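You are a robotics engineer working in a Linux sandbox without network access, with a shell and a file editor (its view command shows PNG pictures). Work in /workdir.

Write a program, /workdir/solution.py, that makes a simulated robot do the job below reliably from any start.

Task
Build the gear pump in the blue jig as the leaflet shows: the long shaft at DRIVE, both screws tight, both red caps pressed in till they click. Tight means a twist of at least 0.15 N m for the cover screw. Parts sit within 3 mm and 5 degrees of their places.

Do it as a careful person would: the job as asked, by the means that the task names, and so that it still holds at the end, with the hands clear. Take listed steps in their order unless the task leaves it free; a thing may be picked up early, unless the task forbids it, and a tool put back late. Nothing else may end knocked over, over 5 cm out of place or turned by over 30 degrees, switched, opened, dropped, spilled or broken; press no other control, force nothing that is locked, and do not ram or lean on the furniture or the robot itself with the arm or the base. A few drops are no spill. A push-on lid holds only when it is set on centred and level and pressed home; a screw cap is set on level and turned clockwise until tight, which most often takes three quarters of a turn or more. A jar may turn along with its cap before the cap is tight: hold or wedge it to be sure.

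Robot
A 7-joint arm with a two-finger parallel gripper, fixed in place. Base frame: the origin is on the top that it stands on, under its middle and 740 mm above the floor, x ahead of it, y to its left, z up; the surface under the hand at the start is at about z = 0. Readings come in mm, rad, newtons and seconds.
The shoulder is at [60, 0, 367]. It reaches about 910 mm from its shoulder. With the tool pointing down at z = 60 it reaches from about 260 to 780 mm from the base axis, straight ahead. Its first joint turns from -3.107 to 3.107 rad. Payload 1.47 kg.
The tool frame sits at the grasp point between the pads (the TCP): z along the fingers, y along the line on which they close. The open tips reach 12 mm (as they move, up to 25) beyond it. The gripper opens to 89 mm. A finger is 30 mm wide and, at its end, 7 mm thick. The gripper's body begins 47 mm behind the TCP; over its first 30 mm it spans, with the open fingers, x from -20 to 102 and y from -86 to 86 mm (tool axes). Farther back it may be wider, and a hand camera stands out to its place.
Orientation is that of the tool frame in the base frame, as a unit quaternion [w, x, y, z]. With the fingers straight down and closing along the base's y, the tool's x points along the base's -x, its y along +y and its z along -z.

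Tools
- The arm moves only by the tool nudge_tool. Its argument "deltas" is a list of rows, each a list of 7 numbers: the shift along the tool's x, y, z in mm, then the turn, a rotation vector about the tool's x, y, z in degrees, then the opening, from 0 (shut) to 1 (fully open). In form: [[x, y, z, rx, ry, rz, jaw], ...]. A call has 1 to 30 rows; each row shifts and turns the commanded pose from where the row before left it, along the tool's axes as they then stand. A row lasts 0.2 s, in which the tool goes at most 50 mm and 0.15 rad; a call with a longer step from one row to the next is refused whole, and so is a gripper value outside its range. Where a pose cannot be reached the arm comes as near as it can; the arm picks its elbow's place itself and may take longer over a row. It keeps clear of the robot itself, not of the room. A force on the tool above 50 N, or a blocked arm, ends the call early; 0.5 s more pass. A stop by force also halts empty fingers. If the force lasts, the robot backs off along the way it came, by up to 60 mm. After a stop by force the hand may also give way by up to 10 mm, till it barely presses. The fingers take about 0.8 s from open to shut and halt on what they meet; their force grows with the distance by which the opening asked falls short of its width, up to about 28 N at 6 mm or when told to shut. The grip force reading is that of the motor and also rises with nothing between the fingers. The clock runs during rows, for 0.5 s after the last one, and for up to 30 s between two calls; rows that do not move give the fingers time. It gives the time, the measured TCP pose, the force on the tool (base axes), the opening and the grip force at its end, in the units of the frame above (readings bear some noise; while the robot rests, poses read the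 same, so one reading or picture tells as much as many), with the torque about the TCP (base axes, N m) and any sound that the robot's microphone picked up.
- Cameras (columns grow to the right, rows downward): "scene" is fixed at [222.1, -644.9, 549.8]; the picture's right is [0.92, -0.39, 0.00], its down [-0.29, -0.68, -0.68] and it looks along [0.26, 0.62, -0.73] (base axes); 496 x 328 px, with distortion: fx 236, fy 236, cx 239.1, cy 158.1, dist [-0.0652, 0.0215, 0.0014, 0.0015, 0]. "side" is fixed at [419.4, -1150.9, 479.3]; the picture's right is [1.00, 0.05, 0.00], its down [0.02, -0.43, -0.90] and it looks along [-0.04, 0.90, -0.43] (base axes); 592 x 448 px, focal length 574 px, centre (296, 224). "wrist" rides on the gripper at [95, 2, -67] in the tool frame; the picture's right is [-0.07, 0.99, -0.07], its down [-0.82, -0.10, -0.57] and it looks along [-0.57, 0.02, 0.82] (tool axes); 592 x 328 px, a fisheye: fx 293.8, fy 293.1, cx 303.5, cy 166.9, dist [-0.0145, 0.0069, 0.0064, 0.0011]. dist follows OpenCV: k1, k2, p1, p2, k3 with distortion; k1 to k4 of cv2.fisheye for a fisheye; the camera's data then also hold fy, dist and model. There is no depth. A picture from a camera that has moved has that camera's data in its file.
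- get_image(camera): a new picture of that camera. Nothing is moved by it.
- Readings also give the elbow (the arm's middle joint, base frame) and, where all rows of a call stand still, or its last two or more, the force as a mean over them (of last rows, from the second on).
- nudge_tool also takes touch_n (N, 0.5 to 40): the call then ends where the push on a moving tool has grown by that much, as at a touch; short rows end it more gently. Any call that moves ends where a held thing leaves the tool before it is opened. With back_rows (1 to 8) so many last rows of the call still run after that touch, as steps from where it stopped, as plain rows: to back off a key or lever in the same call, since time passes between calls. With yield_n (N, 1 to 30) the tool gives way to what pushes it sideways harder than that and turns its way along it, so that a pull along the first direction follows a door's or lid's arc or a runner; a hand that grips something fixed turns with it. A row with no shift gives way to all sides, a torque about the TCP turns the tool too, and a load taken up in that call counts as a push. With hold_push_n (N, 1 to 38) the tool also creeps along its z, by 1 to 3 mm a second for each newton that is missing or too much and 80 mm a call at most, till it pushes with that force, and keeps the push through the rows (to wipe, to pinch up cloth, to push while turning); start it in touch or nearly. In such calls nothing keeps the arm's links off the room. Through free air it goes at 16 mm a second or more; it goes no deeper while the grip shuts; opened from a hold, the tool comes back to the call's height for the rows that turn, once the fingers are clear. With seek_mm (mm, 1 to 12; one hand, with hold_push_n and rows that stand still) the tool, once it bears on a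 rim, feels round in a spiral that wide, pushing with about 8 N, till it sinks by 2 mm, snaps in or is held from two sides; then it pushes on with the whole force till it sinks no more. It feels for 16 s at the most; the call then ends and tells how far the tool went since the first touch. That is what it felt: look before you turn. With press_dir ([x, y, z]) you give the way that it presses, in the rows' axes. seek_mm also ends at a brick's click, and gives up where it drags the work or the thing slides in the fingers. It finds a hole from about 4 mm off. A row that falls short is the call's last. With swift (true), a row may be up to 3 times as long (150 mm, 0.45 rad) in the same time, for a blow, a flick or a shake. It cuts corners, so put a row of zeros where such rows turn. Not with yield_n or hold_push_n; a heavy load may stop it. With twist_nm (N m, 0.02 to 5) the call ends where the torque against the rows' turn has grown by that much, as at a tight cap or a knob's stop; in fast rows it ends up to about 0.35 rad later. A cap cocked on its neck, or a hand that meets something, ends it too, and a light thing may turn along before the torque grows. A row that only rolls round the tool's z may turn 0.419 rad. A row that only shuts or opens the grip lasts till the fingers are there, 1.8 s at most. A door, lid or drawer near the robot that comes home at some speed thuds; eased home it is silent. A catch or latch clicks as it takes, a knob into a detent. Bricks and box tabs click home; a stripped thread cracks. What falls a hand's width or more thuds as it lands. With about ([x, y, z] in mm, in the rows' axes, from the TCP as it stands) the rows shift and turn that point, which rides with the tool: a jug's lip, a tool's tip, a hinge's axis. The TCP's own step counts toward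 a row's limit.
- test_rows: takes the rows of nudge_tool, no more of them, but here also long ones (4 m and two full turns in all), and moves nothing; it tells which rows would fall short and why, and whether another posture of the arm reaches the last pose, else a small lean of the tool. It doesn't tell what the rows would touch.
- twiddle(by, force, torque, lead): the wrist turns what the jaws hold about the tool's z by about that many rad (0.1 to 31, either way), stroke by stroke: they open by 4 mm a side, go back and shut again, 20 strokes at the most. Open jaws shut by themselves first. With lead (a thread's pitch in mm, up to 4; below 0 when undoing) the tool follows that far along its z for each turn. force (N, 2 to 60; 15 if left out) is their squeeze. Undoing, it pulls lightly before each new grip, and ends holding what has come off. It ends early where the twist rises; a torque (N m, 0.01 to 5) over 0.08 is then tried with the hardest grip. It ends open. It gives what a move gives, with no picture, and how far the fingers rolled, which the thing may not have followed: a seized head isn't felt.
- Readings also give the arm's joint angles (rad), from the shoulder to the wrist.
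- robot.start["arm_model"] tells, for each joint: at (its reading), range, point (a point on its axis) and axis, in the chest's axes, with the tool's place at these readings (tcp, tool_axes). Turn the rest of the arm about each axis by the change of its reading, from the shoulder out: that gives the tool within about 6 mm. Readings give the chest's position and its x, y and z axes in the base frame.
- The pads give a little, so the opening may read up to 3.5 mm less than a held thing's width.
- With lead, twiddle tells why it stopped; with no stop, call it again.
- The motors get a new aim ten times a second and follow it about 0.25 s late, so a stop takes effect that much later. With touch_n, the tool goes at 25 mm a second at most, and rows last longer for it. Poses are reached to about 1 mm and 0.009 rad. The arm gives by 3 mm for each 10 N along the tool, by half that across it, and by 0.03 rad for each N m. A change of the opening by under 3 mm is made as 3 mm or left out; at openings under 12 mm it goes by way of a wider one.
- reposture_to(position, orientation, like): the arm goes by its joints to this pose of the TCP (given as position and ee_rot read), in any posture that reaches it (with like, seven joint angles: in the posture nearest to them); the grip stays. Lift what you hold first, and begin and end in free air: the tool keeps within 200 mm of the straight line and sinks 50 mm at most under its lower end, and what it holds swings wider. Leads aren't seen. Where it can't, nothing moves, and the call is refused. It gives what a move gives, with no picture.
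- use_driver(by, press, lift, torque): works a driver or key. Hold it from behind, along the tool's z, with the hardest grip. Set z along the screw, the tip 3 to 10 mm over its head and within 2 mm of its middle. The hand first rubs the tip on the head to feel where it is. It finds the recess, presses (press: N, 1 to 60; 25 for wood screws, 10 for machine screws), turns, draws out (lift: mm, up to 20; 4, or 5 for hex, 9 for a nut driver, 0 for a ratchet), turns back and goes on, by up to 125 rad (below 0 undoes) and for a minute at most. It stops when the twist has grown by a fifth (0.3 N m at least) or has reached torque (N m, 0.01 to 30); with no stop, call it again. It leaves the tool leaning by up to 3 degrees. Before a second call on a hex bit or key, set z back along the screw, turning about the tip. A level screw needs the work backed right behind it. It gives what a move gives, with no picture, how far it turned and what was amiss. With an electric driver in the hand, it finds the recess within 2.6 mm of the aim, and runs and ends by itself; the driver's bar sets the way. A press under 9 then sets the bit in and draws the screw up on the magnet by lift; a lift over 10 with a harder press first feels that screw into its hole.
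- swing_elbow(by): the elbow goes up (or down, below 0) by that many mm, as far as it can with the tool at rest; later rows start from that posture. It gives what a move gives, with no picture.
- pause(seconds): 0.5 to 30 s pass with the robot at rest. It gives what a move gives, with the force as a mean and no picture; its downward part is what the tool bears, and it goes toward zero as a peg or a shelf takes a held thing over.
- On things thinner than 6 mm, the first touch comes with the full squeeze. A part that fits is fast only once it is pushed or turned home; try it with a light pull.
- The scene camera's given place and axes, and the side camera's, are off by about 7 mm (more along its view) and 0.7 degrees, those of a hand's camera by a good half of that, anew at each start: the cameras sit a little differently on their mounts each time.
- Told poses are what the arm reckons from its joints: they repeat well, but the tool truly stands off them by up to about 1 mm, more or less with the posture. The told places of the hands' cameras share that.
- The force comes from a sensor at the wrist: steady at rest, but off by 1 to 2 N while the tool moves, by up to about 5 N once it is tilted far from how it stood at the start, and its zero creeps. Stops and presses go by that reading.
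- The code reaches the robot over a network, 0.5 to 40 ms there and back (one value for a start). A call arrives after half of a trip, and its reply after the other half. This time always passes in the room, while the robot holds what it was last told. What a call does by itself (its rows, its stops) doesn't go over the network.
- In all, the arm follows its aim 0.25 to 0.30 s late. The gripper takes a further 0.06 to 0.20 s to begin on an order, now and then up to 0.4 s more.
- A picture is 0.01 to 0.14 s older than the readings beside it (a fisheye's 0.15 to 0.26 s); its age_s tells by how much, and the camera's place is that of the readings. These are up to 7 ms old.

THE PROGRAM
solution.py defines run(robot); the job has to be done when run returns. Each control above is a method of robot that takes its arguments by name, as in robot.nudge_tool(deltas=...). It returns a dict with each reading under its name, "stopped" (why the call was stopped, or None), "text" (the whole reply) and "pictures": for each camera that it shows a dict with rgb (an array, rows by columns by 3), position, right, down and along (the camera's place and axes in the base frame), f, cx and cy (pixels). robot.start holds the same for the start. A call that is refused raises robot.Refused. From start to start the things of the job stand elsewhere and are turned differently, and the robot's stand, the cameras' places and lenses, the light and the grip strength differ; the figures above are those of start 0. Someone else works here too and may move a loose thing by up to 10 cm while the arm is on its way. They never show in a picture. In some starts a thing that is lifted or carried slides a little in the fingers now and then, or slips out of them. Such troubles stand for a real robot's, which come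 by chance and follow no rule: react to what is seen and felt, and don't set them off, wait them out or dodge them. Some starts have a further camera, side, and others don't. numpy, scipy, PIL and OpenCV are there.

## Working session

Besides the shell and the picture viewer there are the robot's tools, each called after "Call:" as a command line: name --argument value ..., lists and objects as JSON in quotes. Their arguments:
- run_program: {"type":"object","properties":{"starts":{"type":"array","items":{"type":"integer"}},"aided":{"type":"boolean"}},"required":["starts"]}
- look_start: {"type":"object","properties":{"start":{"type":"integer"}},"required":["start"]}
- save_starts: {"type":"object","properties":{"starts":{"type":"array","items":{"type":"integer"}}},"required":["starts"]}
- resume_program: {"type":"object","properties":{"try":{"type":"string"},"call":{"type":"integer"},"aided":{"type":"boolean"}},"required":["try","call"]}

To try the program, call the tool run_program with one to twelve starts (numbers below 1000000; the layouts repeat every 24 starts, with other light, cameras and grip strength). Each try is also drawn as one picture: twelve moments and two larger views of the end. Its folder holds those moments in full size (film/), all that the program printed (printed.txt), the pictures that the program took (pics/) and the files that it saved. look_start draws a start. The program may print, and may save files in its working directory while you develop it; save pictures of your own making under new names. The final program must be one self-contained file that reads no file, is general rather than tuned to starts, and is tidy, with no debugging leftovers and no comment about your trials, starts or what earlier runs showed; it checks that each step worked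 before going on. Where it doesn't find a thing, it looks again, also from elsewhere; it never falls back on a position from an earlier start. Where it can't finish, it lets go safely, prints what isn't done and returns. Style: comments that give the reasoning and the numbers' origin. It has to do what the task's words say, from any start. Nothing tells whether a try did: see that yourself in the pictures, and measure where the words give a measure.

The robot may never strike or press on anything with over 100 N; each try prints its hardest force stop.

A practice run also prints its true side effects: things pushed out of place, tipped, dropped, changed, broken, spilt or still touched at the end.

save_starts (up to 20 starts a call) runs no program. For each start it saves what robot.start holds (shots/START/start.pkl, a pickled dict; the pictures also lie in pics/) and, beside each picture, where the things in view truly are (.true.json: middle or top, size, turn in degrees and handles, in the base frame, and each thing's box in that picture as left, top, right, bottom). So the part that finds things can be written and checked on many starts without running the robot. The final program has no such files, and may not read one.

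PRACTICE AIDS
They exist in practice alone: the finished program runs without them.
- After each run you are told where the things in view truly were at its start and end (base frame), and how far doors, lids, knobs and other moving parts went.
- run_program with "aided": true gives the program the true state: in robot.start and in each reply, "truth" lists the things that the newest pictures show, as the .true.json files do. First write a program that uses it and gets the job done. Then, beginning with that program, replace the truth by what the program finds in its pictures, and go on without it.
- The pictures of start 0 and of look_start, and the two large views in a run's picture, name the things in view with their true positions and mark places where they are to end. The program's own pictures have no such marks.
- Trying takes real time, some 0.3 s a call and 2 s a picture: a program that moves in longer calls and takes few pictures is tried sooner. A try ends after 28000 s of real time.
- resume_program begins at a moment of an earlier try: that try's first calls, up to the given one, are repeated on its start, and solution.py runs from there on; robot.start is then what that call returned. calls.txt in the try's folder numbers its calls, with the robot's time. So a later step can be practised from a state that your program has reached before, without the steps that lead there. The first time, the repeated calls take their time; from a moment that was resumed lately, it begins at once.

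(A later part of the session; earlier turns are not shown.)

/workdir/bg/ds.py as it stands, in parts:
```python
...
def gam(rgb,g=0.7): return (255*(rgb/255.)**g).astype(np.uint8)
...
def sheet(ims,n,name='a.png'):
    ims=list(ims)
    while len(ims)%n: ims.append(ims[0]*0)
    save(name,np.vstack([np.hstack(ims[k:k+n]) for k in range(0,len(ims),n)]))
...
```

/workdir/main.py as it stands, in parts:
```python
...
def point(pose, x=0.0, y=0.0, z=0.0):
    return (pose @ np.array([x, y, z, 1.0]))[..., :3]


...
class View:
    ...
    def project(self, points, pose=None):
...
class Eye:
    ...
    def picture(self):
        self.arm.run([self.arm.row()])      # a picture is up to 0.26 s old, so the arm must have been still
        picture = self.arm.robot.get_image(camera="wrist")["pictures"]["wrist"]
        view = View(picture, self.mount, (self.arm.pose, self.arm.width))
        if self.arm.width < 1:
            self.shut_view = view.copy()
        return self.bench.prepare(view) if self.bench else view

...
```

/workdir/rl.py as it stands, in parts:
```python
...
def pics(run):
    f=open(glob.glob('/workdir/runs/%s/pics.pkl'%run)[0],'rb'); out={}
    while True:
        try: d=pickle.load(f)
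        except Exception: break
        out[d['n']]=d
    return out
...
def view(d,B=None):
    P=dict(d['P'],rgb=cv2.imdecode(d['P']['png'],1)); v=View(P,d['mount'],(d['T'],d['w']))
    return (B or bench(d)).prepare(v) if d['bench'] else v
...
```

Call:
run_program --starts '[60,62,63,64,65,66,67,68,69,70]'

```text
start 60: the program ran to its end; ended at 1080 s after 756 calls; force stops 0; side effects: none; picture: runs/046_start60/film.png
truly, at the start (base frame, mm): pump end plate middle [191.0, -329.0, -1.0], turned 13.0 degrees; pump housing middle [378.0, -149.0, -1.0], turned 167.0 degrees; drive gear middle [342.0, -473.0, 24.0], turned 142.0 degrees; idler gear middle [460.0, -531.0, 17.0], turned -46.0 degrees; pump cover middle [154.0, -158.0, -1.0], turned 141.0 degrees; bearing bush middle [292.0, -436.0, -3.0], turned 20.0 degrees; pump dowel middle [475.0, -418.0, 15.0], turned -46.0 degrees; bearing bush middle [470.0, -233.0, -3.0], turned -54.0 degrees; pump dowel middle [506.0, -449.0, 15.0], turned -46.0 degrees; cover screw middle [584.0, -444.0, -5.0], turned -2.0 degrees; cover screw middle [646.0, -526.0, -5.0], turned -144.0 degrees; port cap middle [517.0, -245.0, -2.0], turned 146.0 degrees; port cap middle [565.0, -381.0, 8.0], turned -46.0 degrees; leaflet middle [571.0, -71.0, 123.0], turned -50.0 degrees; yellow hex key middle [649.0, -460.0, 52.0], turned -46.0 degrees
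truly, at the end (base frame, mm): pump end plate middle [379.0, -290.0, 9.0], turned -46.0 degrees; pump housing middle [379.0, -290.0, 27.0], turned 134.0 degrees; drive gear middle [370.0, -281.0, 40.0], turned -179.0 degrees; idler gear middle [387.0, -299.0, 27.0], turned -39.0 degrees; pump cover middle [379.0, -290.0, 45.0], turned -46.0 degrees; bearing bush middle [387.0, -298.0, 11.0], turned 33.0 degrees; pump dowel middle [344.0, -277.0, 25.0], turned -46.0 degrees; bearing bush middle [370.0, -281.0, 11.0], turned -71.0 degrees; pump dowel middle [413.0, -302.0, 25.0], turned -36.0 degrees; cover screw middle [390.0, -324.0, 41.0], turned -172.0 degrees; cover screw middle [679.0, -592.0, -5.0], turned -95.0 degrees; port cap middle [517.0, -245.0, -2.0], turned 146.0 degrees; port cap middle [565.0, -381.0, 8.0], turned -46.0 degrees; yellow hex key middle [649.0, -460.0, 52.0], turned -46.0 degrees
[98] end plate: the part slipped out of the fingers
[516] screw: the part slipped out of the fingers
[599] screw: the fingers can neither take the part nor shove it
[607] screw: the fingers can neither take the part nor shove it
[632] screw: the fingers can neither take the part nor shove it
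[638] screw: the fingers can neither take the part nor shove it
[644] screw: the fingers can neither take the part nor shove it
[651] screw: the fingers can neither take the part nor shove it
[660] screw: the fingers can neither take the part nor shove it
[668] screw: the fingers can neither take the part nor shove it
[675] screw: the fingers can neither take the part nor shove it
[681] screw: the fingers can neither take the part nor shove it
[687] screw: the fingers can neither take the part nor shove it
[694] screw: the fingers can neither take the part nor shove it
[703] screw: the fingers can neither take the part nor shove it
[711] screw: the fingers can neither take the part nor shove it
[718] screw: the fingers can neither take the part nor shove it
[724] screw: the fingers can neither take the part nor shove it
[730] screw: the fingers can neither take the part nor shove it
[737] screw: the fingers can neither take the part nor shove it
[746] screw: the fingers can neither take the part nor shove it
[754] screw: the fingers can neither take the part nor shove it
[754] Stopped: screw: no success in 20 attempts. Not done: screw, screw, cap, cap.

start 62: the program ran to its end; ended at 1495 s after 980 calls; force stops 0; side effects: none; picture: runs/046_start62/film.png
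truly, at the start (base frame, mm): pump end plate middle [200.0, -213.0, 1.0], turned -129.0 degrees; pump housing middle [213.0, -371.0, 1.0], turned 142.0 degrees; drive gear middle [375.0, -541.0, 26.0], turned 116.0 degrees; idler gear middle [363.0, -681.0, 13.0], turned 129.0 degrees; pump cover middle [61.0, -288.0, 0.0], turned 131.0 degrees; bearing bush middle [300.0, -471.0, -1.0], turned 178.0 degrees; pump dowel middle [392.0, -486.0, 17.0], turned -51.0 degrees; bearing bush middle [420.0, -302.0, -1.0], turned 102.0 degrees; pump dowel middle [419.0, -520.0, 17.0], turned -51.0 degrees; cover screw middle [419.0, -578.0, -3.0], turned -174.0 degrees; cover screw middle [564.0, -649.0, -3.0], turned -4.0 degrees; port cap middle [479.0, -379.0, 0.0], turned -162.0 degrees; port cap middle [435.0, -470.0, 0.0], turned 49.0 degrees; leaflet middle [551.0, -167.0, 124.0], turned -34.0 degrees; yellow hex key middle [560.0, -544.0, 54.0], turned -51.0 degrees
truly, at the end (base frame, mm): pump end plate middle [307.0, -349.0, 11.0], turned -52.0 degrees; pump housing middle [308.0, -349.0, 29.0], turned 129.0 degrees; drive gear middle [300.0, -339.0, 42.0], turned 148.0 degrees; idler gear middle [315.0, -359.0, 29.0], turned 165.0 degrees; pump cover middle [307.0, -349.0, 46.0], turned -51.0 degrees; bearing bush middle [315.0, -359.0, 13.0], turned -172.0 degrees; pump dowel middle [274.0, -333.0, 27.0], turned -62.0 degrees; bearing bush middle [300.0, -339.0, 13.0], turned 79.0 degrees; pump dowel middle [340.0, -365.0, 27.0], turned -45.0 degrees; cover screw middle [315.0, -385.0, 38.0], turned -166.0 degrees; cover screw middle [299.0, -313.0, 38.0], turned 114.0 degrees; port cap middle [294.0, -360.0, 56.0], turned -141.0 degrees; port cap middle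 [321.0, -338.0, 56.0], turned 11.0 degrees; leaflet middle [551.0, -167.0, 124.0], turned -34.0 degrees; yellow hex key middle [560.0, -543.0, 54.0], turned -51.0 degrees
[978] The pump is built.

start 63: the program ran to its end; ended at 1642 s after 1121 calls; force stops 1, the hardest at 50 N; side effects: none; picture: runs/046_start63/film.png
truly, at the start (base frame, mm): pump end plate middle [259.0, -130.0, 1.0], turned 86.0 degrees; pump housing middle [185.0, -270.0, 1.0], turned -30.0 degrees; drive gear middle [248.0, -490.0, 26.0], turned -99.0 degrees; idler gear middle [356.0, -589.0, 13.0], turned -166.0 degrees; pump cover middle [402.0, -271.0, 1.0], turned 149.0 degrees; bearing bush middle [211.0, -431.0, -1.0], turned 68.0 degrees; pump dowel middle [419.0, -441.0, 17.0], turned -42.0 degrees; bearing bush middle [250.0, -349.0, -1.0], turned -73.0 degrees; pump dowel middle [452.0, -470.0, 17.0], turned -42.0 degrees; cover screw middle [425.0, -618.0, -3.0], turned 180.0 degrees; cover screw middle [593.0, -610.0, -3.0], turned 0.0 degrees; port cap middle [419.0, -364.0, 0.0], turned -49.0 degrees; port cap middle [295.0, -424.0, 0.0], turned -40.0 degrees; leaflet middle [554.0, -94.0, 125.0], turned -55.0 degrees; yellow hex key middle [595.0, -471.0, 54.0], turned -42.0 degrees
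truly, at the end (base frame, mm): pump end plate middle [315.0, -319.0, 11.0], turned 138.0 degrees; pump housing middle [315.0, -319.0, 29.0], turned -42.0 degrees; drive gear middle [306.0, -311.0, 42.0], turned -46.0 degrees; idler gear middle [324.0, -328.0, 29.0], turned -165.0 degrees; pump cover middle [314.0, -319.0, 47.0], turned -42.0 degrees; bearing bush middle [324.0, -328.0, 13.0], turned 83.0 degrees; pump dowel middle [280.0, -309.0, 28.0], turned -53.0 degrees; bearing bush middle [306.0, -311.0, 13.0], turned 11.0 degrees; pump dowel middle [350.0, -330.0, 27.0], turned -42.0 degrees; cover screw middle [329.0, -353.0, 38.0], turned -128.0 degrees; cover screw middle [302.0, -285.0, 38.0], turned 45.0 degrees; port cap middle [326.0, -306.0, 57.0], turned -57.0 degrees; port cap middle [303.0, -332.0, 56.0], turned -145.0 degrees; leaflet middle [554.0, -94.0, 125.0], turned -55.0 degrees; yellow hex key middle [596.0, -472.0, 54.0], turned -42.0 degrees
[101] end plate: the part slipped out of the fingers
[406] idler gear: it does not seem to be where it was
[839] tightening the screws: the key has slid in the fingers and is taken anew
[1119] The pump is built.

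start 64: the program ran to its end; ended at 3157 s after 2333 calls; force stops 0; side effects: none; picture: runs/046_start64/film.png
truly, at the start (base frame, mm): pump end plate middle [181.0, -130.0, 3.0], turned 151.0 degrees; pump housing middle [195.0, -326.0, 3.0], turned -36.0 degrees; drive gear middle [348.0, -554.0, 6.0], turned 138.0 degrees; idler gear middle [465.0, -519.0, 21.0], turned -40.0 degrees; pump cover middle [275.0, -399.0, 3.0], turned 71.0 degrees; bearing bush middle [313.0, -205.0, 1.0], turned -148.0 degrees; pump dowel middle [468.0, -404.0, 19.0], turned -40.0 degrees; bearing bush middle [306.0, -141.0, 1.0], turned 9.0 degrees; pump dowel middle [502.0, -432.0, 19.0], turned -40.0 degrees; cover screw middle [553.0, -423.0, -1.0], turned 44.0 degrees; cover screw middle [572.0, -567.0, -1.0], turned -74.0 degrees; port cap middle [559.0, -249.0, 2.0], turned 61.0 degrees; port cap middle [614.0, -287.0, 2.0], turned 137.0 degrees; leaflet middle [631.0, -100.0, 127.0], turned -35.0 degrees; yellow hex key middle [645.0, -428.0, 56.0], turned -40.0 degrees
truly, at the end (base frame, mm): pump end plate middle [359.0, -287.0, 13.0], turned 140.0 degrees; pump housing middle [195.0, -326.0, 3.0], turned -36.0 degrees; drive gear middle [348.0, -554.0, 6.0], turned 138.0 degrees; idler gear middle [465.0, -519.0, 21.0], turned -40.0 degrees; pump cover middle [275.0, -399.0, 3.0], turned 71.0 degrees; bearing bush middle [349.0, -278.0, 15.0], turned -156.0 degrees; pump dowel middle [468.0, -404.0, 19.0], turned -40.0 degrees; bearing bush middle [442.0, -187.0, 1.0], turned 123.0 degrees; pump dowel middle [502.0, -432.0, 19.0], turned -40.0 degrees; cover screw middle [553.0, -423.0, -1.0], turned 44.0 degrees; cover screw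 middle [572.0, -567.0, -1.0], turned -74.0 degrees; port cap middle [559.0, -249.0, 2.0], turned 61.0 degrees; port cap middle [614.0, -287.0, 2.0], turned 137.0 degrees; leaflet middle [631.0, -100.0, 127.0], turned -35.0 degrees; yellow hex key middle [645.0, -428.0, 56.0], turned -40.0 degrees
[157] bush: it has keeled over between the fingers
[217] bush: it is not in its seat (felt +11.4 mm off its height)
[258] bush: the jaws shut to 0.0 mm instead of 18.0
[273] bush: it does not seem to be where it was
[339] bush: the jaws shut to 0.0 mm instead of 18.0
[675] bush: it hangs 4.0 mm above its seat
[790] bush: it hangs 9.9 mm above its seat
[904] bush: it hangs 9.4 mm above its seat
[1017] bush: it hangs 8.8 mm above its seat
[1132] bush: it hangs 8.4 mm above its seat
[1244] bush: it hangs 7.7 mm above its seat
[1402] bush: it hangs 7.4 mm above its seat
[1515] bush: it hangs 6.7 mm above its seat
[1631] bush: it hangs 6.3 mm above its seat
[1747] bush: it hangs 6.1 mm above its seat
[1865] bush: it hangs 5.7 mm above its seat
[1979] bush: it hangs 4.9 mm above its seat
[2096] bush: it hangs 5.2 mm above its seat
[2209] bush: it hangs 4.4 mm above its seat
[2325] bush: it hangs 4.4 mm above its seat
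[2325] Stopped: bush: no success in 20 attempts. Not done: bush, bush, dowel, dowel, housing, drive gear, idler gear, cover, screw, screw, cap, cap.

start 65: the program ran to its end; ended at 2036 s after 1419 calls; force stops 0; side effects: none; picture: runs/046_start65/film.png
truly, at the start (base frame, mm): pump end plate middle [359.0, -396.0, 2.0], turned -75.0 degrees; pump housing middle [434.0, -157.0, 2.0], turned -46.0 degrees; drive gear middle [455.0, -533.0, 26.0], turned -38.0 degrees; idler gear middle [558.0, -617.0, 13.0], turned 94.0 degrees; pump cover middle [591.0, -248.0, 1.0], turned 159.0 degrees; bearing bush middle [447.0, -363.0, 0.0], turned 8.0 degrees; pump dowel middle [576.0, -403.0, 18.0], turned -39.0 degrees; bearing bush middle [204.0, -134.0, 0.0], turned -9.0 degrees; pump dowel middle [610.0, -431.0, 18.0], turned -39.0 degrees; cover screw middle [594.0, -491.0, -2.0], turned 19.0 degrees; cover screw middle [479.0, -495.0, -2.0], turned -159.0 degrees; port cap middle [470.0, -428.0, 1.0], turned -124.0 degrees; port cap middle [660.0, -356.0, 11.0], turned -39.0 degrees
truly, at the end (base frame, mm): pump end plate middle [464.0, -288.0, 12.0], turned -39.0 degrees; pump housing middle [464.0, -288.0, 30.0], turned -39.0 degrees; drive gear middle [454.0, -280.0, 42.0], turned 9.0 degrees; idler gear middle [473.0, -296.0, 29.0], turned 113.0 degrees; pump cover middle [463.0, -288.0, 47.0], turned -39.0 degrees; bearing bush middle [454.0, -280.0, 14.0], turned 18.0 degrees; pump dowel middle [428.0, -279.0, 28.0], turned -39.0 degrees; bearing bush middle [474.0, -296.0, 14.0], turned -34.0 degrees; pump dowel middle [500.0, -296.0, 28.0], turned -38.0 degrees; cover screw middle [448.0, -255.0, 38.0], turned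 113.0 degrees; cover screw middle [480.0, -321.0, 38.0], turned -125.0 degrees; port cap middle [452.0, -301.0, 57.0], turned -131.0 degrees; port cap middle [474.0, -274.0, 57.0], turned -18.0 degrees; leaflet middle [602.0, 8.0, 125.0], turned -42.0 degrees; yellow hex key middle [753.0, -425.0, 55.0], turned -38.0 degrees
[314] bush: it hangs 4.8 mm above its seat
[1009] tightening the screws: the key has slid in the fingers and is taken anew
[1417] The pump is built.

start 66: the program ran to its end; ended at 1978 s after 1286 calls; force stops 0; side effects: none; picture: runs/046_start66/film.png
truly, at the start (base frame, mm): pump end plate middle [450.0, -152.0, 3.0], turned -63.0 degrees; pump housing middle [316.0, -85.0, 3.0], turned -133.0 degrees; drive gear middle [322.0, -397.0, 28.0], turned 37.0 degrees; idler gear middle [387.0, -550.0, 8.0], turned -42.0 degrees; pump cover middle [250.0, -323.0, 2.0], turned 132.0 degrees; bearing bush middle [191.0, -110.0, 1.0], turned 139.0 degrees; pump dowel middle [439.0, -395.0, 19.0], turned -48.0 degrees; bearing bush middle [190.0, -239.0, 1.0], turned 17.0 degrees; pump dowel middle [468.0, -428.0, 19.0], turned -48.0 degrees; cover screw middle [417.0, -347.0, -1.0], turned -114.0 degrees; cover screw middle [573.0, -513.0, -1.0], turned 2.0 degrees; port cap middle [501.0, -329.0, 12.0], turned -48.0 degrees; port cap middle [535.0, -434.0, 2.0], turned 58.0 degrees; leaflet middle [644.0, -103.0, 126.0], turned -41.0 degrees
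truly, at the end (base frame, mm): pump end plate middle [349.0, -263.0, 13.0], turned -49.0 degrees; pump housing middle [348.0, -263.0, 31.0], turned -49.0 degrees; drive gear middle [340.0, -253.0, 44.0], turned 109.0 degrees; idler gear middle [356.0, -272.0, 31.0], turned 138.0 degrees; pump cover middle [348.0, -262.0, 48.0], turned -49.0 degrees; bearing bush middle [357.0, -272.0, 15.0], turned 136.0 degrees; pump dowel middle [314.0, -248.0, 29.0], turned -38.0 degrees; bearing bush middle [340.0, -253.0, 15.0], turned 37.0 degrees; pump dowel middle [382.0, -277.0, 29.0], turned -38.0 degrees; cover screw middle [358.0, -298.0, 40.0], turned -66.0 degrees; cover screw middle [339.0, -227.0, 40.0], turned 73.0 degrees; port cap middle [361.0, -251.0, 58.0], turned -14.0 degrees; port cap middle [335.0, -274.0, 58.0], turned -97.0 degrees; leaflet middle [644.0, -103.0, 126.0], turned -41.0 degrees; yellow hex key middle [611.0, -446.0, 56.0], turned -48.0 degrees
[109] end plate: the part slipped out of the fingers
[357] housing: it does not seem to be where it was
[374] housing: the part slipped out of the fingers
[389] housing: it does not seem to be where it was
[441] drive gear: the part slipped out of the fingers
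[977] tightening the screws: the key has slid in the fingers and is taken anew
[1284] The pump is built.

start 67: the program ran to its end; ended at 1399 s after 925 calls; force stops 0; side effects: none; picture: runs/046_start67/film.png
truly, at the start (base frame, mm): pump end plate middle [303.0, -197.0, 8.0], turned 176.0 degrees; pump housing middle [178.0, -380.0, 8.0], turned -136.0 degrees; drive gear middle [215.0, -527.0, 33.0], turned -77.0 degrees; idler gear middle [402.0, -615.0, 20.0], turned -45.0 degrees; pump cover middle [118.0, -256.0, 8.0], turned 75.0 degrees; bearing bush middle [226.0, -458.0, 6.0], turned 9.0 degrees; pump dowel middle [340.0, -424.0, 24.0], turned -49.0 degrees; bearing bush middle [36.0, -312.0, 6.0], turned 77.0 degrees; pump dowel middle [368.0, -457.0, 24.0], turned -49.0 degrees; cover screw middle [331.0, -493.0, 4.0], turned -99.0 degrees; cover screw middle [407.0, -552.0, 4.0], turned -140.0 degrees; port cap middle [419.0, -241.0, 7.0], turned 115.0 degrees; port cap middle [366.0, -409.0, 7.0], turned 169.0 degrees; leaflet middle [443.0, -65.0, 132.0], turned -48.0 degrees; yellow hex key middle [510.0, -476.0, 61.0], turned -49.0 degrees
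truly, at the end (base frame, mm): pump end plate middle [250.0, -290.0, 18.0], turned 131.0 degrees; pump housing middle [250.0, -290.0, 36.0], turned -49.0 degrees; drive gear middle [241.0, -281.0, 49.0], turned -27.0 degrees; idler gear middle [258.0, -300.0, 36.0], turned -17.0 degrees; pump cover middle [249.0, -290.0, 54.0], turned -49.0 degrees; bearing bush middle [258.0, -300.0, 20.0], turned 9.0 degrees; pump dowel middle [216.0, -276.0, 34.0], turned -50.0 degrees; bearing bush middle [242.0, -281.0, 20.0], turned 114.0 degrees; pump dowel middle [284.0, -305.0, 34.0], turned -51.0 degrees; cover screw middle [260.0, -326.0, 45.0], turned -136.0 degrees; cover screw middle [241.0, -255.0, 45.0], turned 116.0 degrees; port cap middle [236.0, -301.0, 63.0], turned -138.0 degrees; port cap middle [263.0, -278.0, 63.0], turned 25.0 degrees; leaflet middle [443.0, -65.0, 132.0], turned -48.0 degrees; yellow hex key middle [510.0, -475.0, 61.0], turned -49.0 degrees
[923] The pump is built.

start 68: the program ran to its end; ended at 1405 s after 920 calls; force stops 0; side effects: none; picture: runs/046_start68/film.png
truly, at the start (base frame, mm): pump end plate middle [202.0, -384.0, 4.0], turned 52.0 degrees; pump housing middle [126.0, -323.0, 4.0], turned 65.0 degrees; drive gear middle [331.0, -400.0, 28.0], turned -94.0 degrees; idler gear middle [412.0, -591.0, 15.0], turned 22.0 degrees; pump cover middle [373.0, -176.0, 3.0], turned -33.0 degrees; bearing bush middle [391.0, -357.0, 2.0], turned -164.0 degrees; pump dowel middle [437.0, -406.0, 20.0], turned -41.0 degrees; bearing bush middle [245.0, -114.0, 2.0], turned 90.0 degrees; pump dowel middle [470.0, -434.0, 20.0], turned -41.0 degrees; cover screw middle [573.0, -313.0, 0.0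], turned 16.0 degrees; cover screw middle [537.0, -492.0, 23.0], turned -41.0 degrees; port cap middle [442.0, -234.0, 3.0], turned -118.0 degrees; port cap middle [504.0, -238.0, 3.0], turned 32.0 degrees; yellow hex key middle [613.0, -432.0, 57.0], turned -41.0 degrees; leaflet middle [557.0, -58.0, 127.0], turned -49.0 degrees
truly, at the end (base frame, mm): pump end plate middle [329.0, -287.0, 14.0], turned 139.0 degrees; pump housing middle [330.0, -287.0, 32.0], turned 139.0 degrees; drive gear middle [320.0, -278.0, 44.0], turned -55.0 degrees; idler gear middle [339.0, -295.0, 32.0], turned -44.0 degrees; pump cover middle [330.0, -287.0, 49.0], turned -41.0 degrees; bearing bush middle [339.0, -295.0, 16.0], turned -170.0 degrees; pump dowel middle [294.0, -277.0, 30.0], turned -41.0 degrees; bearing bush middle [320.0, -278.0, 16.0], turned 43.0 degrees; pump dowel middle [365.0, -296.0, 30.0], turned -33.0 degrees; cover screw middle [315.0, -253.0, 41.0], turned 103.0 degrees; cover screw middle [344.0, -321.0, 41.0], turned -56.0 degrees; port cap middle [318.0, -300.0, 59.0], turned -132.0 degrees; port cap middle [341.0, -273.0, 59.0], turned -12.0 degrees; leaflet middle [557.0, -58.0, 127.0], turned -49.0 degrees; yellow hex key middle [613.0, -433.0, 57.0], turned -41.0 degrees
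[404] idler gear: the part slipped out of the fingers
[918] The pump is built.

start 69: the program ran to its end; ended at 1941 s after 1216 calls; force stops 1, the hardest at 50 N; side effects: none; picture: runs/046_start69/film.png
truly, at the start (base frame, mm): pump end plate middle [191.0, -442.0, 8.0], turned 71.0 degrees; pump housing middle [288.0, -209.0, 8.0], turned -152.0 degrees; drive gear middle [270.0, -517.0, 33.0], turned 149.0 degrees; idler gear middle [453.0, -568.0, 20.0], turned 175.0 degrees; pump cover middle [114.0, -357.0, 8.0], turned 108.0 degrees; bearing bush middle [416.0, -341.0, 6.0], turned 8.0 degrees; pump dowel middle [406.0, -470.0, 24.0], turned -41.0 degrees; bearing bush middle [338.0, -307.0, 6.0], turned -125.0 degrees; pump dowel middle [439.0, -499.0, 24.0], turned -41.0 degrees; cover screw middle [545.0, -399.0, 4.0], turned 63.0 degrees; cover screw middle [503.0, -586.0, 4.0], turned -103.0 degrees; port cap middle [355.0, -261.0, 7.0], turned -35.0 degrees; port cap middle [514.0, -320.0, 7.0], turned 113.0 degrees; yellow hex key middle [582.0, -497.0, 61.0], turned -41.0 degrees; leaflet middle [516.0, -97.0, 132.0], turned -31.0 degrees
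truly, at the end (base frame, mm): pump end plate middle [299.0, -351.0, 18.0], turned 139.0 degrees; pump housing middle [299.0, -351.0, 36.0], turned 139.0 degrees; drive gear middle [289.0, -343.0, 49.0], turned -137.0 degrees; idler gear middle [308.0, -359.0, 36.0], turned -143.0 degrees; pump cover middle [298.0, -351.0, 54.0], turned -41.0 degrees; bearing bush middle [308.0, -359.0, 20.0], turned -9.0 degrees; pump dowel middle [263.0, -341.0, 35.0], turned -52.0 degrees; bearing bush middle [289.0, -342.0, 20.0], turned -57.0 degrees; pump dowel middle [334.0, -361.0, 35.0], turned -45.0 degrees; cover screw middle [313.0, -385.0, 45.0], turned -150.0 degrees; cover screw middle [285.0, -317.0, 45.0], turned -22.0 degrees; port cap middle [287.0, -364.0, 63.0], turned -138.0 degrees; port cap middle [310.0, -338.0, 63.0], turned 22.0 degrees; leaflet middle [516.0, -97.0, 132.0], turned -31.0 degrees; yellow hex key middle [583.0, -497.0, 61.0], turned -40.0 degrees
[363] drive gear: the part slipped out of the fingers
[641] screw: the fingers can neither take the part nor shove it
[649] screw: the fingers can neither take the part nor shove it
[682] screw: the fingers can neither take the part nor shove it
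[790] screw: it was moved again and again without coming to lie well
[1214] The pump is built.

start 70: the program ran to its end; ended at 1748 s after 1118 calls; force stops 0; side effects: none; picture: runs/046_start70/film.png
truly, at the start (base frame, mm): pump end plate middle [204.0, -271.0, 7.0], turned 89.0 degrees; pump housing middle [351.0, -101.0, 7.0], turned -140.0 degrees; drive gear middle [242.0, -367.0, 32.0], turned 74.0 degrees; idler gear middle [312.0, -476.0, 19.0], turned -56.0 degrees; pump cover middle [243.0, -81.0, 6.0], turned -143.0 degrees; bearing bush middle [369.0, -343.0, 5.0], turned 106.0 degrees; pump dowel middle [417.0, -378.0, 23.0], turned -51.0 degrees; bearing bush middle [383.0, -202.0, 5.0], turned -122.0 degrees; pump dowel middle [445.0, -412.0, 23.0], turned -51.0 degrees; cover screw middle [499.0, -431.0, 3.0], turned -106.0 degrees; cover screw middle [350.0, -551.0, 3.0], turned -95.0 degrees; port cap middle [407.0, -334.0, 6.0], turned 89.0 degrees; port cap middle [461.0, -216.0, 6.0], turned 155.0 degrees; leaflet middle [605.0, -76.0, 130.0], turned -57.0 degrees; yellow hex key middle [586.0, -435.0, 60.0], turned -51.0 degrees
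truly, at the end (base frame, mm): pump end plate middle [332.0, -242.0, 17.0], turned 129.0 degrees; pump housing middle [332.0, -241.0, 35.0], turned 129.0 degrees; drive gear middle [324.0, -232.0, 48.0], turned 103.0 degrees; idler gear middle [340.0, -251.0, 35.0], turned -40.0 degrees; pump cover middle [332.0, -241.0, 52.0], turned -50.0 degrees; bearing bush middle [340.0, -251.0, 19.0], turned 126.0 degrees; pump dowel middle [299.0, -226.0, 33.0], turned -39.0 degrees; bearing bush middle [324.0, -232.0, 19.0], turned 157.0 degrees; pump dowel middle [365.0, -257.0, 33.0], turned -46.0 degrees; cover screw middle [323.0, -206.0, 44.0], turned -122.0 degrees; cover screw middle [340.0, -277.0, 44.0], turned 146.0 degrees; port cap middle [345.0, -230.0, 62.0], turned -25.0 degrees; port cap middle [318.0, -252.0, 62.0], turned -131.0 degrees; leaflet middle [605.0, -76.0, 130.0], turned -57.0 degrees; yellow hex key middle [587.0, -435.0, 60.0], turned -93.0 degrees
[420] cover: it does not seem to be where it was
[437] cover: the part slipped out of the fingers
[515] screw: the fingers met something on their way down
[744] tightening the screws: the key has slid in the fingers and is taken anew
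[1116] The pump is built.
```

```bash
cd /workdir; ./ev 046_start60 490 640 | grep -v PUMP; grep "rake/feel" runs/046_start60/log.txt | sed -E 's/  +/ /g' | cut -c1-90; for s in 63 69; do n=$(grep -m1 -E "above 50|over 50|50 N" runs/046_start$s/log.txt | awk '{print $1}'); echo $s $n; W=230 ./lg 046_start$s $((n-2)) $((n+1)); done
```

```text
 493 678.8 TAMP cover -0.4
 505 691.7 RECOGNISE 2 views 1s screw [253.9 39.6 -4.2] T85 ev6.8
 505 691.7 MOVE screw 1s seat=None pick h27 l21 place h87 l21 w48.0 open55.0 short-0.0 [10.3 -23.9 18.3] [-23.9 -128.8 -6.1]
 516 715.2 PRINT screw: the part slipped out of the fingers
 525 727.0 RECOGNISE 2 views 1s screw [18.6 -117.2 -4.2] T85 ev7.3
 525 727.0 MOVE screw 0s seat=(33, -16, 12) pick h166 l1 place h-80 l-84 w13.0 open23.0 short8.1 [4. -0. 18.5] [33.1 -16.6 17.]
 546 755.3 LOWERED screw calls 6 off [-0.9 0.7 -0.3 0.1 0. 0.2]
 553 768.4 TAMP screw 4.8
 565 779.6 RECOGNISE 2 views 1s screw [355.3 28. -4.2] T85 ev7.4
 565 779.6 MOVE none 0s
 581 808.3 RECOGNISE 2 views 1s screw [414.8 20.8 -4.2] T85 ev6.9
 581 808.3 MOVE none 0s
 599 836.9 RECOGNISE 2 views 1s screw [423. 8.3 -4.2] T85 ev7.1
 599 836.9 MOVE none 0s
 599 836.9 PRINT screw: the fingers can neither take the part nor shove it
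 607 847.4 RECOGNISE 2 views 1s screw [422.7 8.4 -4.2] T85 ev7.1
 607 847.4 MOVE none 0s
 607 847.4 PRINT screw: the fingers can neither take the part nor shove it
 615 860.8 RECOGNISE 2 views 1s screw [422.5 8.6 -4.2] T85 ev7.3
 615 860.8 MOVE none 0s
 632 887.9 RECOGNISE 2 views 1s screw [425.6 5.7 -4.2] T85 ev7.3
 632 887.9 MOVE none 0s
 632 887.9 PRINT screw: the fingers can neither take the part nor shove it
 638 898.5 RECOGNISE 2 views 1s screw [425.8 5.6 -4.2] T85 ev7.3
 638 898.5 MOVE none 0s
 638 898.5 PRINT screw: the fingers can neither take the part nor shove it
 570 791.1 fit/advance/make_room/rake/feel/move [309.1 20.3 16. ] F [-2.3 -0.3 1.4] T 0.03
 572 797.6 fit/advance/make_room/rake/feel/move [383.6 7.7 17.7] F [-2.4 -0.3 1.7] T 0.03 
 587 821.9 fit/advance/make_room/rake/feel/move [378.2 19.4 15.6] F [-2.5 -0.7 1.2] T 0.02
 589 825.8 fit/advance/make_room/rake/feel/move [395.2 -13.1 17.1] F [-2.5 -0.6 0.9] T 0.0
 620 873.6 fit/advance/make_room/rake/feel/move [390.5 29.3 12.3] F [-2.2 -0.5 0.8] T 0.03
 622 876.8 fit/advance/make_room/rake/feel/move [398.4 13.4 13.3] F [-2. 0.1 1.3] T 0.05 -
63 343
 341 447.8 fit/advance/L/press/ease [-1.1 0. 47.7] F [1.1 -1.4 -3.9] T 0.03 0.05 0.02 w 54.0 
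 342 448.9 fit/advance/L/press/ease [-1.2 -0. 44.9] F [1.1 -1.2 -3.9] T 0.09 0.10 0.02 w 54.0 
 343 450.1 fit/advance/L/press/ease [-0.9 -1. 43.8] F [2.4 2.2 -2.8] T 0.01 -0.01 -0.01 w 54.0 stopped in row 3: the force on the tool passed its limit at 50 N (the readings are from after the stop); the commanded pose is now the 
 343 450.1 LOWERED housing calls 12 off [-0.5 0.2 0. -0.2 0.1 -0.2]
 344 451.0 fit/advance/insert/let_go/jaws [-0.4 -1.9 44.] F [0.2 -0.5 -0.6] T 0.07 0.03 0.00 w 60.8 
69 338
 336 462.4 fit/advance/L/press/ease [-1.6 0.4 49.] F [1.5 -2.8 -3.] T -0.02 -0.07 -0.03 w 53.9 
 337 463.5 fit/advance/L/press/ease [-1.5 0.2 45.4] F [1.5 -2.4 -3.4] T -0.02 -0.05 -0.02 w 53.9 
 338 464.9 fit/advance/L/press/ease [-1.9 -0.5 43.8] F [2.1 1.1 -5.] T 0.05 -0.04 0.02 w 53.9 stopped in row 3: the force on the tool passed its limit at 50 N (the readings are from after the stop); the commanded pose is now the m
 338 464.9 LOWERED housing calls 11 off [-1.4 0.4 -0.5 -0.3 0.3 -0.1]
 339 466.1 fit/advance/insert/let_go/jaws [-0.6 -1.5 44.5] F [0. -0.2 -0.8] T 0.04 0.00 -0.01 w 60.7 
```

```bash
cd /workdir && ./ev 046_start64 120 800 | grep -v PUMP | cut -c1-140
```

```text
 128 205.0 RECOGNISE 2 views 0s bush [-88.1 34.3 -3.] T-0 ev6.9
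 128 205.0 MOVE bush 1s seat=(-12.5, 0, 4) pick h176 l-0 place h173 l0 w18.0 open28.0 short8.5 [8. 0. 18.] [-13.3 -0.4 4.]
 157 243.1 PRINT bush: it has keeled over between the fingers
 171 263.0 RECOGNISE 2 views 1s bush [3.2 130.1 -3.] T0 ev6.6
 171 263.0 MOVE bush 0s seat=(-12.5, 0, 4) pick h-164 l0 place h171 l0 w18.0 open28.0 short8.5 [-0. 0. 18.] [-12.4 -0.4 4.]
 202 303.0 LOWERED bush calls 20 off [-2.7 0.3 -0.1 0.3 -0.2 -0.1]
 214 318.1 TAMP bush 11.4
 217 320.8 PRINT bush: it is not in its seat (felt +11.4 mm off its height)
 224 328.2 RECOGNISE 2 views 0s bush LOST
 240 346.9 RECOGNISE 6 views 0s bush LOST
 240 346.9 RECOGNISE 6 views 0s bush LOST
 240 346.9 RECOGNISE 6 views 0s bush LOST
 240 346.9 RECOGNISE 6 views 0s bush LOST
 240 346.9 RECOGNISE 6 views 0s bush LOST
 240 346.9 RECOGNISE 6 views 0s bush LOST
 240 346.9 RECOGNISE 6 views 1s bush [-16. 1.2 25.] T0 ev3.1
 248 356.8 RECOGNISE 2 views 0s bush [-16.1 1.5 25.] T-0 ev3.1
 248 356.8 MOVE bush 0s seat=(-12.5, 0, 4) pick h-132 l-0 place h-131 l0 w18.0 open28.0 short8.5 [-0. -0. 18.] [-13.1 0.3 4.]
 258 369.8 PRINT bush: the jaws shut to 0.0 mm instead of 18.0
 266 379.1 RECOGNISE 2 views 0s bush [-16.3 2.5 25.] T-0 ev1.5
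 266 379.1 MOVE bush 0s seat=(-12.5, 0, 4) pick h123 l0 place h121 l0 w18.0 open28.0 short8.5 [-0. 0. 18.] [-13.1 0.3 4.]
 273 387.2 PRINT bush: it does not seem to be where it was
 281 397.9 RECOGNISE 2 views 0s bush LOST
 297 420.1 RECOGNISE 6 views 0s bush LOST
 297 420.1 RECOGNISE 6 views 0s bush LOST
 297 420.1 RECOGNISE 6 views 0s bush LOST
 297 420.1 RECOGNISE 6 views 0s bush LOST
 297 420.1 RECOGNISE 6 views 0s bush LOST
 297 420.1 RECOGNISE 6 views 0s bush LOST
 297 420.1 RECOGNISE 6 views 1s bush [-16.6 1.8 25.] T0 ev2.6
 305 429.8 RECOGNISE 2 views 0s bush LOST
 321 452.1 RECOGNISE 6 views 0s bush LOST
 321 452.1 RECOGNISE 6 views 0s bush LOST
 321 452.1 RECOGNISE 6 views 0s bush LOST
 321 452.1 RECOGNISE 6 views 0s bush LOST
 321 452.1 RECOGNISE 6 views 0s bush LOST
 321 452.1 RECOGNISE 6 views 0s bush LOST
 321 452.1 RECOGNISE 6 views 1s bush [-17.1 2.1 25.] T0 ev2.6
 329 461.9 RECOGNISE 2 views 0s bush [-16.7 3.8 25.] T-0 ev1.7
 329 461.9 MOVE bush 0s seat=(-12.5, 0, 4) pick h-86 l-0 place h-86 l0 w18.0 open28.0 short8.5 [-0. 0. 18.] [-13.1 0.3 4.]
 339 474.7 PRINT bush: the jaws shut to 0.0 mm instead of 18.0
 347 486.0 RECOGNISE 2 views 0s bush LOST
 363 505.8 RECOGNISE 6 views 1s bush LOST
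 363 505.8 RECOGNISE 6 views 0s bush [-11.5 -30.8 9.] T90 ev1.7
 363 505.8 RECOGNISE 6 views 0s bush LOST
 363 505.8 RECOGNISE 6 views 0s bush LOST
 363 505.8 RECOGNISE 6 views 0s bush LOST
 363 505.8 RECOGNISE 6 views 0s bush LOST
 363 505.8 RECOGNISE 6 views 1s bush LOST
 371 523.5 RECOGNISE 2 views 1s bush [-134.9 78.2 -3.] T-0 ev6.8
 371 523.5 MOVE bush 1s seat=(-12.5, 0, 4) pick h86 l0 place h73 l0 w18.0 open28.0 short8.5 [-0. 0. 18.] [-13.1 0.3 4.]
 675 928.0 PRINT bush: it hangs 4.0 mm above its seat
 690 950.3 RECOGNISE 2 views 0s bush [0.7 128.5 -3.] T-0 ev7.0
 690 950.3 MOVE bush 1s seat=(-12.5, 0, 4) pick h-166 l-0 place h171 l0 w18.0 open28.0 short8.5 [-0. 0. 18.] [-13.2 0.1 4.]
 790 1082.1 PRINT bush: it hangs 9.9 mm above its seat
```

```bash
cd /workdir && W=130 ./lg 046_start64 133 157 | sed 's/fit.advance.//'; echo; W=130 ./lg 046_start64 178 214 | sed 's/fit.advance.//'; grep PIC runs/046_start64/log.txt | awk '$1>128&&$1<226{printf "%s ",$1}'
```

```text
 133 212.8 take/grasp/feel [-96.6 34.8 22.1] F [0.1 0.2 0.2] T -0.05 0.00 0.00 w 28.0 
 134 213.9 take/grasp/jaws [-96.7 34.7 22.1] F [0.2 0.1 0.1] T -0.03 0.02 0.00 w 17.9 
 135 215.9 take/withdraw [-96.4 34.9 46.8] F [0.5 -0.1 -0.2] T 0.00 0.06 0.00 w 17.9 
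 136 217.2 insert/hover/travel/glide [-96.8 34.7 62.] F [0. 0.4 -0.3] T -0.07 -0.01 -0.01 w 17.9 
 137 219.0 insert/hover/travel [-21.1 0.5 62.9] F [0.4 0.7 0.] T -0.12 0.05 -0.01 w 17.9 
 139 219.8 insert/picture PIC
 139 219.8 PUMP True [0.1 -0.4 -0.3 0.] slid [0.3 -0.4] q 0.85
 140 220.9 L [-21.2 0.6 62.7] F [0.1 0.4 -0.1] T -0.07 0.00 -0.01 w 17.9 
 141 222.1 L/feel [-20.8 0.2 53.] F [-0.2 0.3 0.3] T -0.05 -0.03 0.00 w 17.9 
 142 224.2 L/feel [-20.9 0.7 48.7] F [0.1 0.6 0.2] T -0.09 0.00 -0.01 w 17.9 stopped in row 8: the force on the tool c
 143 225.3 L/press/ease [-21.2 0.9 48.3] F [0.1 -0.1 7.] T -0.12 -0.06 0.02 w 17.9 
 144 226.5 L/press/ease [-21.3 0.9 48.2] F [-1.3 1.3 15.5] T -0.15 -0.05 -0.01 w 17.9 
 145 227.7 L/press/ease [-21.7 1.1 49.1] F [-0.2 0.4 -0.1] T -0.06 -0.05 -0.01 w 17.9 
 146 229.1 L [-22.3 0.2 51.1] F [0.4 0.3 -0.3] T -0.05 0.05 -0.01 w 17.9 
 147 231.0 L/feel [-21.8 1. 48.4] F [0. 0.7 0.4] T -0.07 -0.04 0.00 w 17.9 stopped in row 7: the force on the tool cha
 148 232.2 L/press/ease [-21.8 0.9 48.3] F [0.8 -0.3 7.1] T -0.19 -0.06 -0.02 w 17.9 
 149 233.4 L/press/ease [-21.9 1. 48.2] F [0.8 0.7 13.5] T -0.22 -0.05 -0.01 w 17.9 
 150 234.6 L/press/ease [-21.9 1.1 48.2] F [-0.1 -1.1 2.5] T -0.05 0.04 -0.04 w 17.9 
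 151 235.9 L [-19.9 0.8 50.] F [-0.3 0.3 -0.1] T -0.06 -0.06 0.00 w 17.9 
 152 237.1 L/feel [-19.7 0.7 49.9] F [-0.1 0.4 0.4] T -0.08 -0.02 -0.01 w 17.9 stopped in row 3: the force on the tool
 153 238.3 L/press/ease [-20.2 0.9 49.5] F [0.6 -0.3 6.8] T -0.22 -0.07 -0.01 w 17.9 
 154 239.5 L/press/ease [-21.5 1.5 47.8] F [-0.6 2.6 12.6] T -0.14 -0.02 0.00 w 17.9 
 155 240.7 L/press/ease [-23.5 1.6 44.7] F [-1. 1. 10.3] T -0.09 -0.02 0.00 w 17.9 
 156 241.9 L/press/ease [-23.5 1.6 45.7] F [0.4 0. 0.] T -0.01 0.05 0.00 w 17.9 
 157 243.1 L [-22.8 2.3 58.6] F [0. 0.2 -0.1] T -0.05 -0.01 -0.01 w 17.9 
 157 243.1 PRINT bush: it has keeled over between the fingers

 178 273.2 take/withdraw [2.8 130.1 47.2] F [-0.2 0.4 -0.1] T -0.06 -0.04 -0.01 w 17.9 
 179 274.5 insert/hover/travel/glide [3.3 130.3 61.7] F [0.3 0.3 0.] T -0.06 0.03 0.00 w 17.9 
 180 276.5 insert/hover/travel [-12.2 0.1 62.8] F [0.1 0. -0.4] T -0.01 0.00 0.00 w 17.9 
 182 277.3 insert/picture PIC
 182 277.3 PUMP True [0.1 0.2 -0.3 -0.] slid [0.3 0.2] q 0.82
 183 278.4 L [-12.7 1.2 62.6] F [-0.5 -0.1 -0.1] T 0.00 -0.06 0.01 w 17.9 
 184 279.6 L/feel [-12.2 0.3 53.5] F [0.3 0.1 0.] T -0.02 0.04 0.00 w 17.9 
 185 280.6 L/settle [-11. 1.1 53.6] F [-0.2 0.2 0.5] T -0.05 -0.03 -0.01 w 17.9 
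 186 281.6 L/settle [-12.5 0.9 53.5] F [0.3 0.7 0.1] T -0.12 0.04 0.00 w 17.9 
 187 283.7 L/feel [-12.3 0.8 48.9] F [0.2 0. 0.5] T 0.00 0.02 0.00 w 17.9 stopped in row 8: the force on the tool chan
 188 284.9 L/press/ease [-12.3 0.8 48.9] F [-0.4 -0.3 8.3] T -0.03 -0.02 0.04 w 17.9 
 189 286.1 L/press/ease [-12.5 0.7 48.8] F [0.4 0.9 14.2] T 0.01 -0.04 0.01 w 17.9 
 190 287.3 L/press/ease [-12.5 0.7 48.8] F [0.4 0. -0.4] T -0.03 0.01 0.01 w 17.9 
 191 288.6 L [-13.5 1.6 51.6] F [-0.1 0.4 0.] T -0.07 -0.03 0.00 w 17.9 
 192 290.4 L/feel [-13. 1.1 48.9] F [0.5 0. 0.9] T -0.01 0.03 -0.02 w 17.9 stopped in row 6: the force on the tool cha
 193 291.6 L/press/ease [-12.9 1.1 48.9] F [-0.3 -0.5 8.4] T -0.05 -0.04 0.00 w 17.9 
 194 292.8 L/press/ease [-13. 1.1 48.8] F [0.9 -0.6 13.6] T -0.07 -0.01 0.02 w 17.9 
 195 294.0 L/press/ease [-13.1 1.1 48.8] F [0.1 0.2 0.6] T -0.07 0.00 0.01 w 17.9 
 196 295.4 L [-9.7 0.8 51.5] F [0.3 0.4 0.4] T -0.07 0.02 0.00 w 17.9 
 197 297.0 L/feel [-10.7 0.5 50.2] F [-0.2 0.7 0.6] T -0.07 -0.03 0.00 w 17.9 stopped in row 5: the force on the tool 
 198 298.2 L/press/ease [-11.9 0.8 49.] F [0. -0.6 5.6] T -0.07 -0.05 0.00 w 17.9 
 199 299.4 L/press/ease [-13.1 0.9 48.] F [-0.9 2.3 12.2] T -0.04 0.01 0.00 w 17.9 
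 200 300.6 L/press/ease [-14.4 1.2 45.7] F [-2.6 2.9 12.6] T -0.07 0.09 0.00 w 17.9 
 201 301.8 L/press/ease [-14.9 1.1 45.1] F [-2.2 3.5 14.4] T -0.05 0.10 0.00 w 17.9 
 202 303.0 L/press/ease [-14.9 1. 45.1] F [-0.5 1.1 3.3] T -0.04 0.02 0.00 w 17.9 
 202 303.0 LOWERED bush calls 20 off [-2.7 0.3 -0.1 0.3 -0.2 -0.1]
 203 304.0 insert/let_go/jaws [-15. 0.9 45.] F [0. 0.5 0.1] T -0.08 -0.01 0.00 w 25.6 
 204 305.6 insert/let_go [-15.3 1.4 89.4] F [-0.1 0.7 0.1] T -0.11 -0.03 0.00 w 25.6 
 205 307.3 fit/secure/tamp/hover/travel [-12.1 0.6 61.9] F [0.2 0.4 0.1] T -0.06 0.02 0.01 w 0.0 
 206 308.8 fit/secure/tamp/feel [-11.5 0.1 54.4] F [0.7 0.4 0.6] T -0.09 0.05 0.00 w 0.0 stopped in row 5: the force on the tool c
 207 309.9 fit/secure/tamp/press/ease [-12.4 0.4 54.1] F [-0.3 0.2 7.5] T -0.11 0.04 0.00 w 0.0 
 208 311.1 fit/secure/tamp/press/ease [-12.2 0.3 53.9] F [0.9 0.4 15.6] T -0.13 0.04 -0.01 w 0.0 
 209 312.3 fit/secure/tamp/press/ease [-12. 0.4 53.9] F [-1.4 -1.3 22.2] T -0.10 0.00 -0.03 w 0.0 
 210 313.5 fit/secure/tamp/press/ease [-12.1 0.3 53.7] F [0.6 0.8 29.8] T -0.04 -0.06 -0.02 w 0.0 
 211 314.7 fit/secure/tamp/press/ease [-11.9 0.4 53.7] F [-0.4 0.8 38.1] T -0.12 -0.03 0.02 w 0.0 
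 212 315.9 fit/secure/tamp/press/ease [-11.8 0.3 53.6] F [-0.1 1.2 42.] T -0.13 -0.05 -0.02 w 0.0 
 213 317.1 fit/secure/tamp/press/ease [-11.7 0.3 54.1] F [-0.6 1. 3.5] T -0.09 0.02 0.00 w 0.0 
 214 318.1 fit/secure/tamp [-12.4 0.3 61.] F [0.5 0.3 0.] T -0.05 0.07 0.00 w 0.0 
 214 318.1 TAMP bush 11.4
132 139 167 171 175 182 217 220 224 
```

```bash
cd /workdir && cat > zoom.py <<'E'
"""zoom.py RUN x y z half n... : crops round a jig-frame point, without overlay"""
from rl import *
D=pics(sys.argv[1]); p=list(map(float,sys.argv[2:5])); h=int(sys.argv[5]); ims=[]
for n in sys.argv[6:]:
    d=D[int(n)]; v=view(d); u,w=v.project(point(d['bench']['jig'],*p)).round().astype(int)
    im=np.pad(gam(v.picture['rgb']),((h,h),(h,h),(0,0)))[w:w+2*h,u:u+2*h]; im=cv2.resize(im,(380,380),interpolation=cv2.INTER_CUBIC); cv2.putText(im,n,(2,14),0,.5,(255,255,0),1); ims.append(im)
sheet(ims,3)
E
python3 zoom.py 046_start64 -12.5 0 20 55 139 182 217 224 248 $(grep PIC runs/046_start64/log.txt | awk '$1>371{print $1}' | sed -n 2p)
```

```text
(no output)
```

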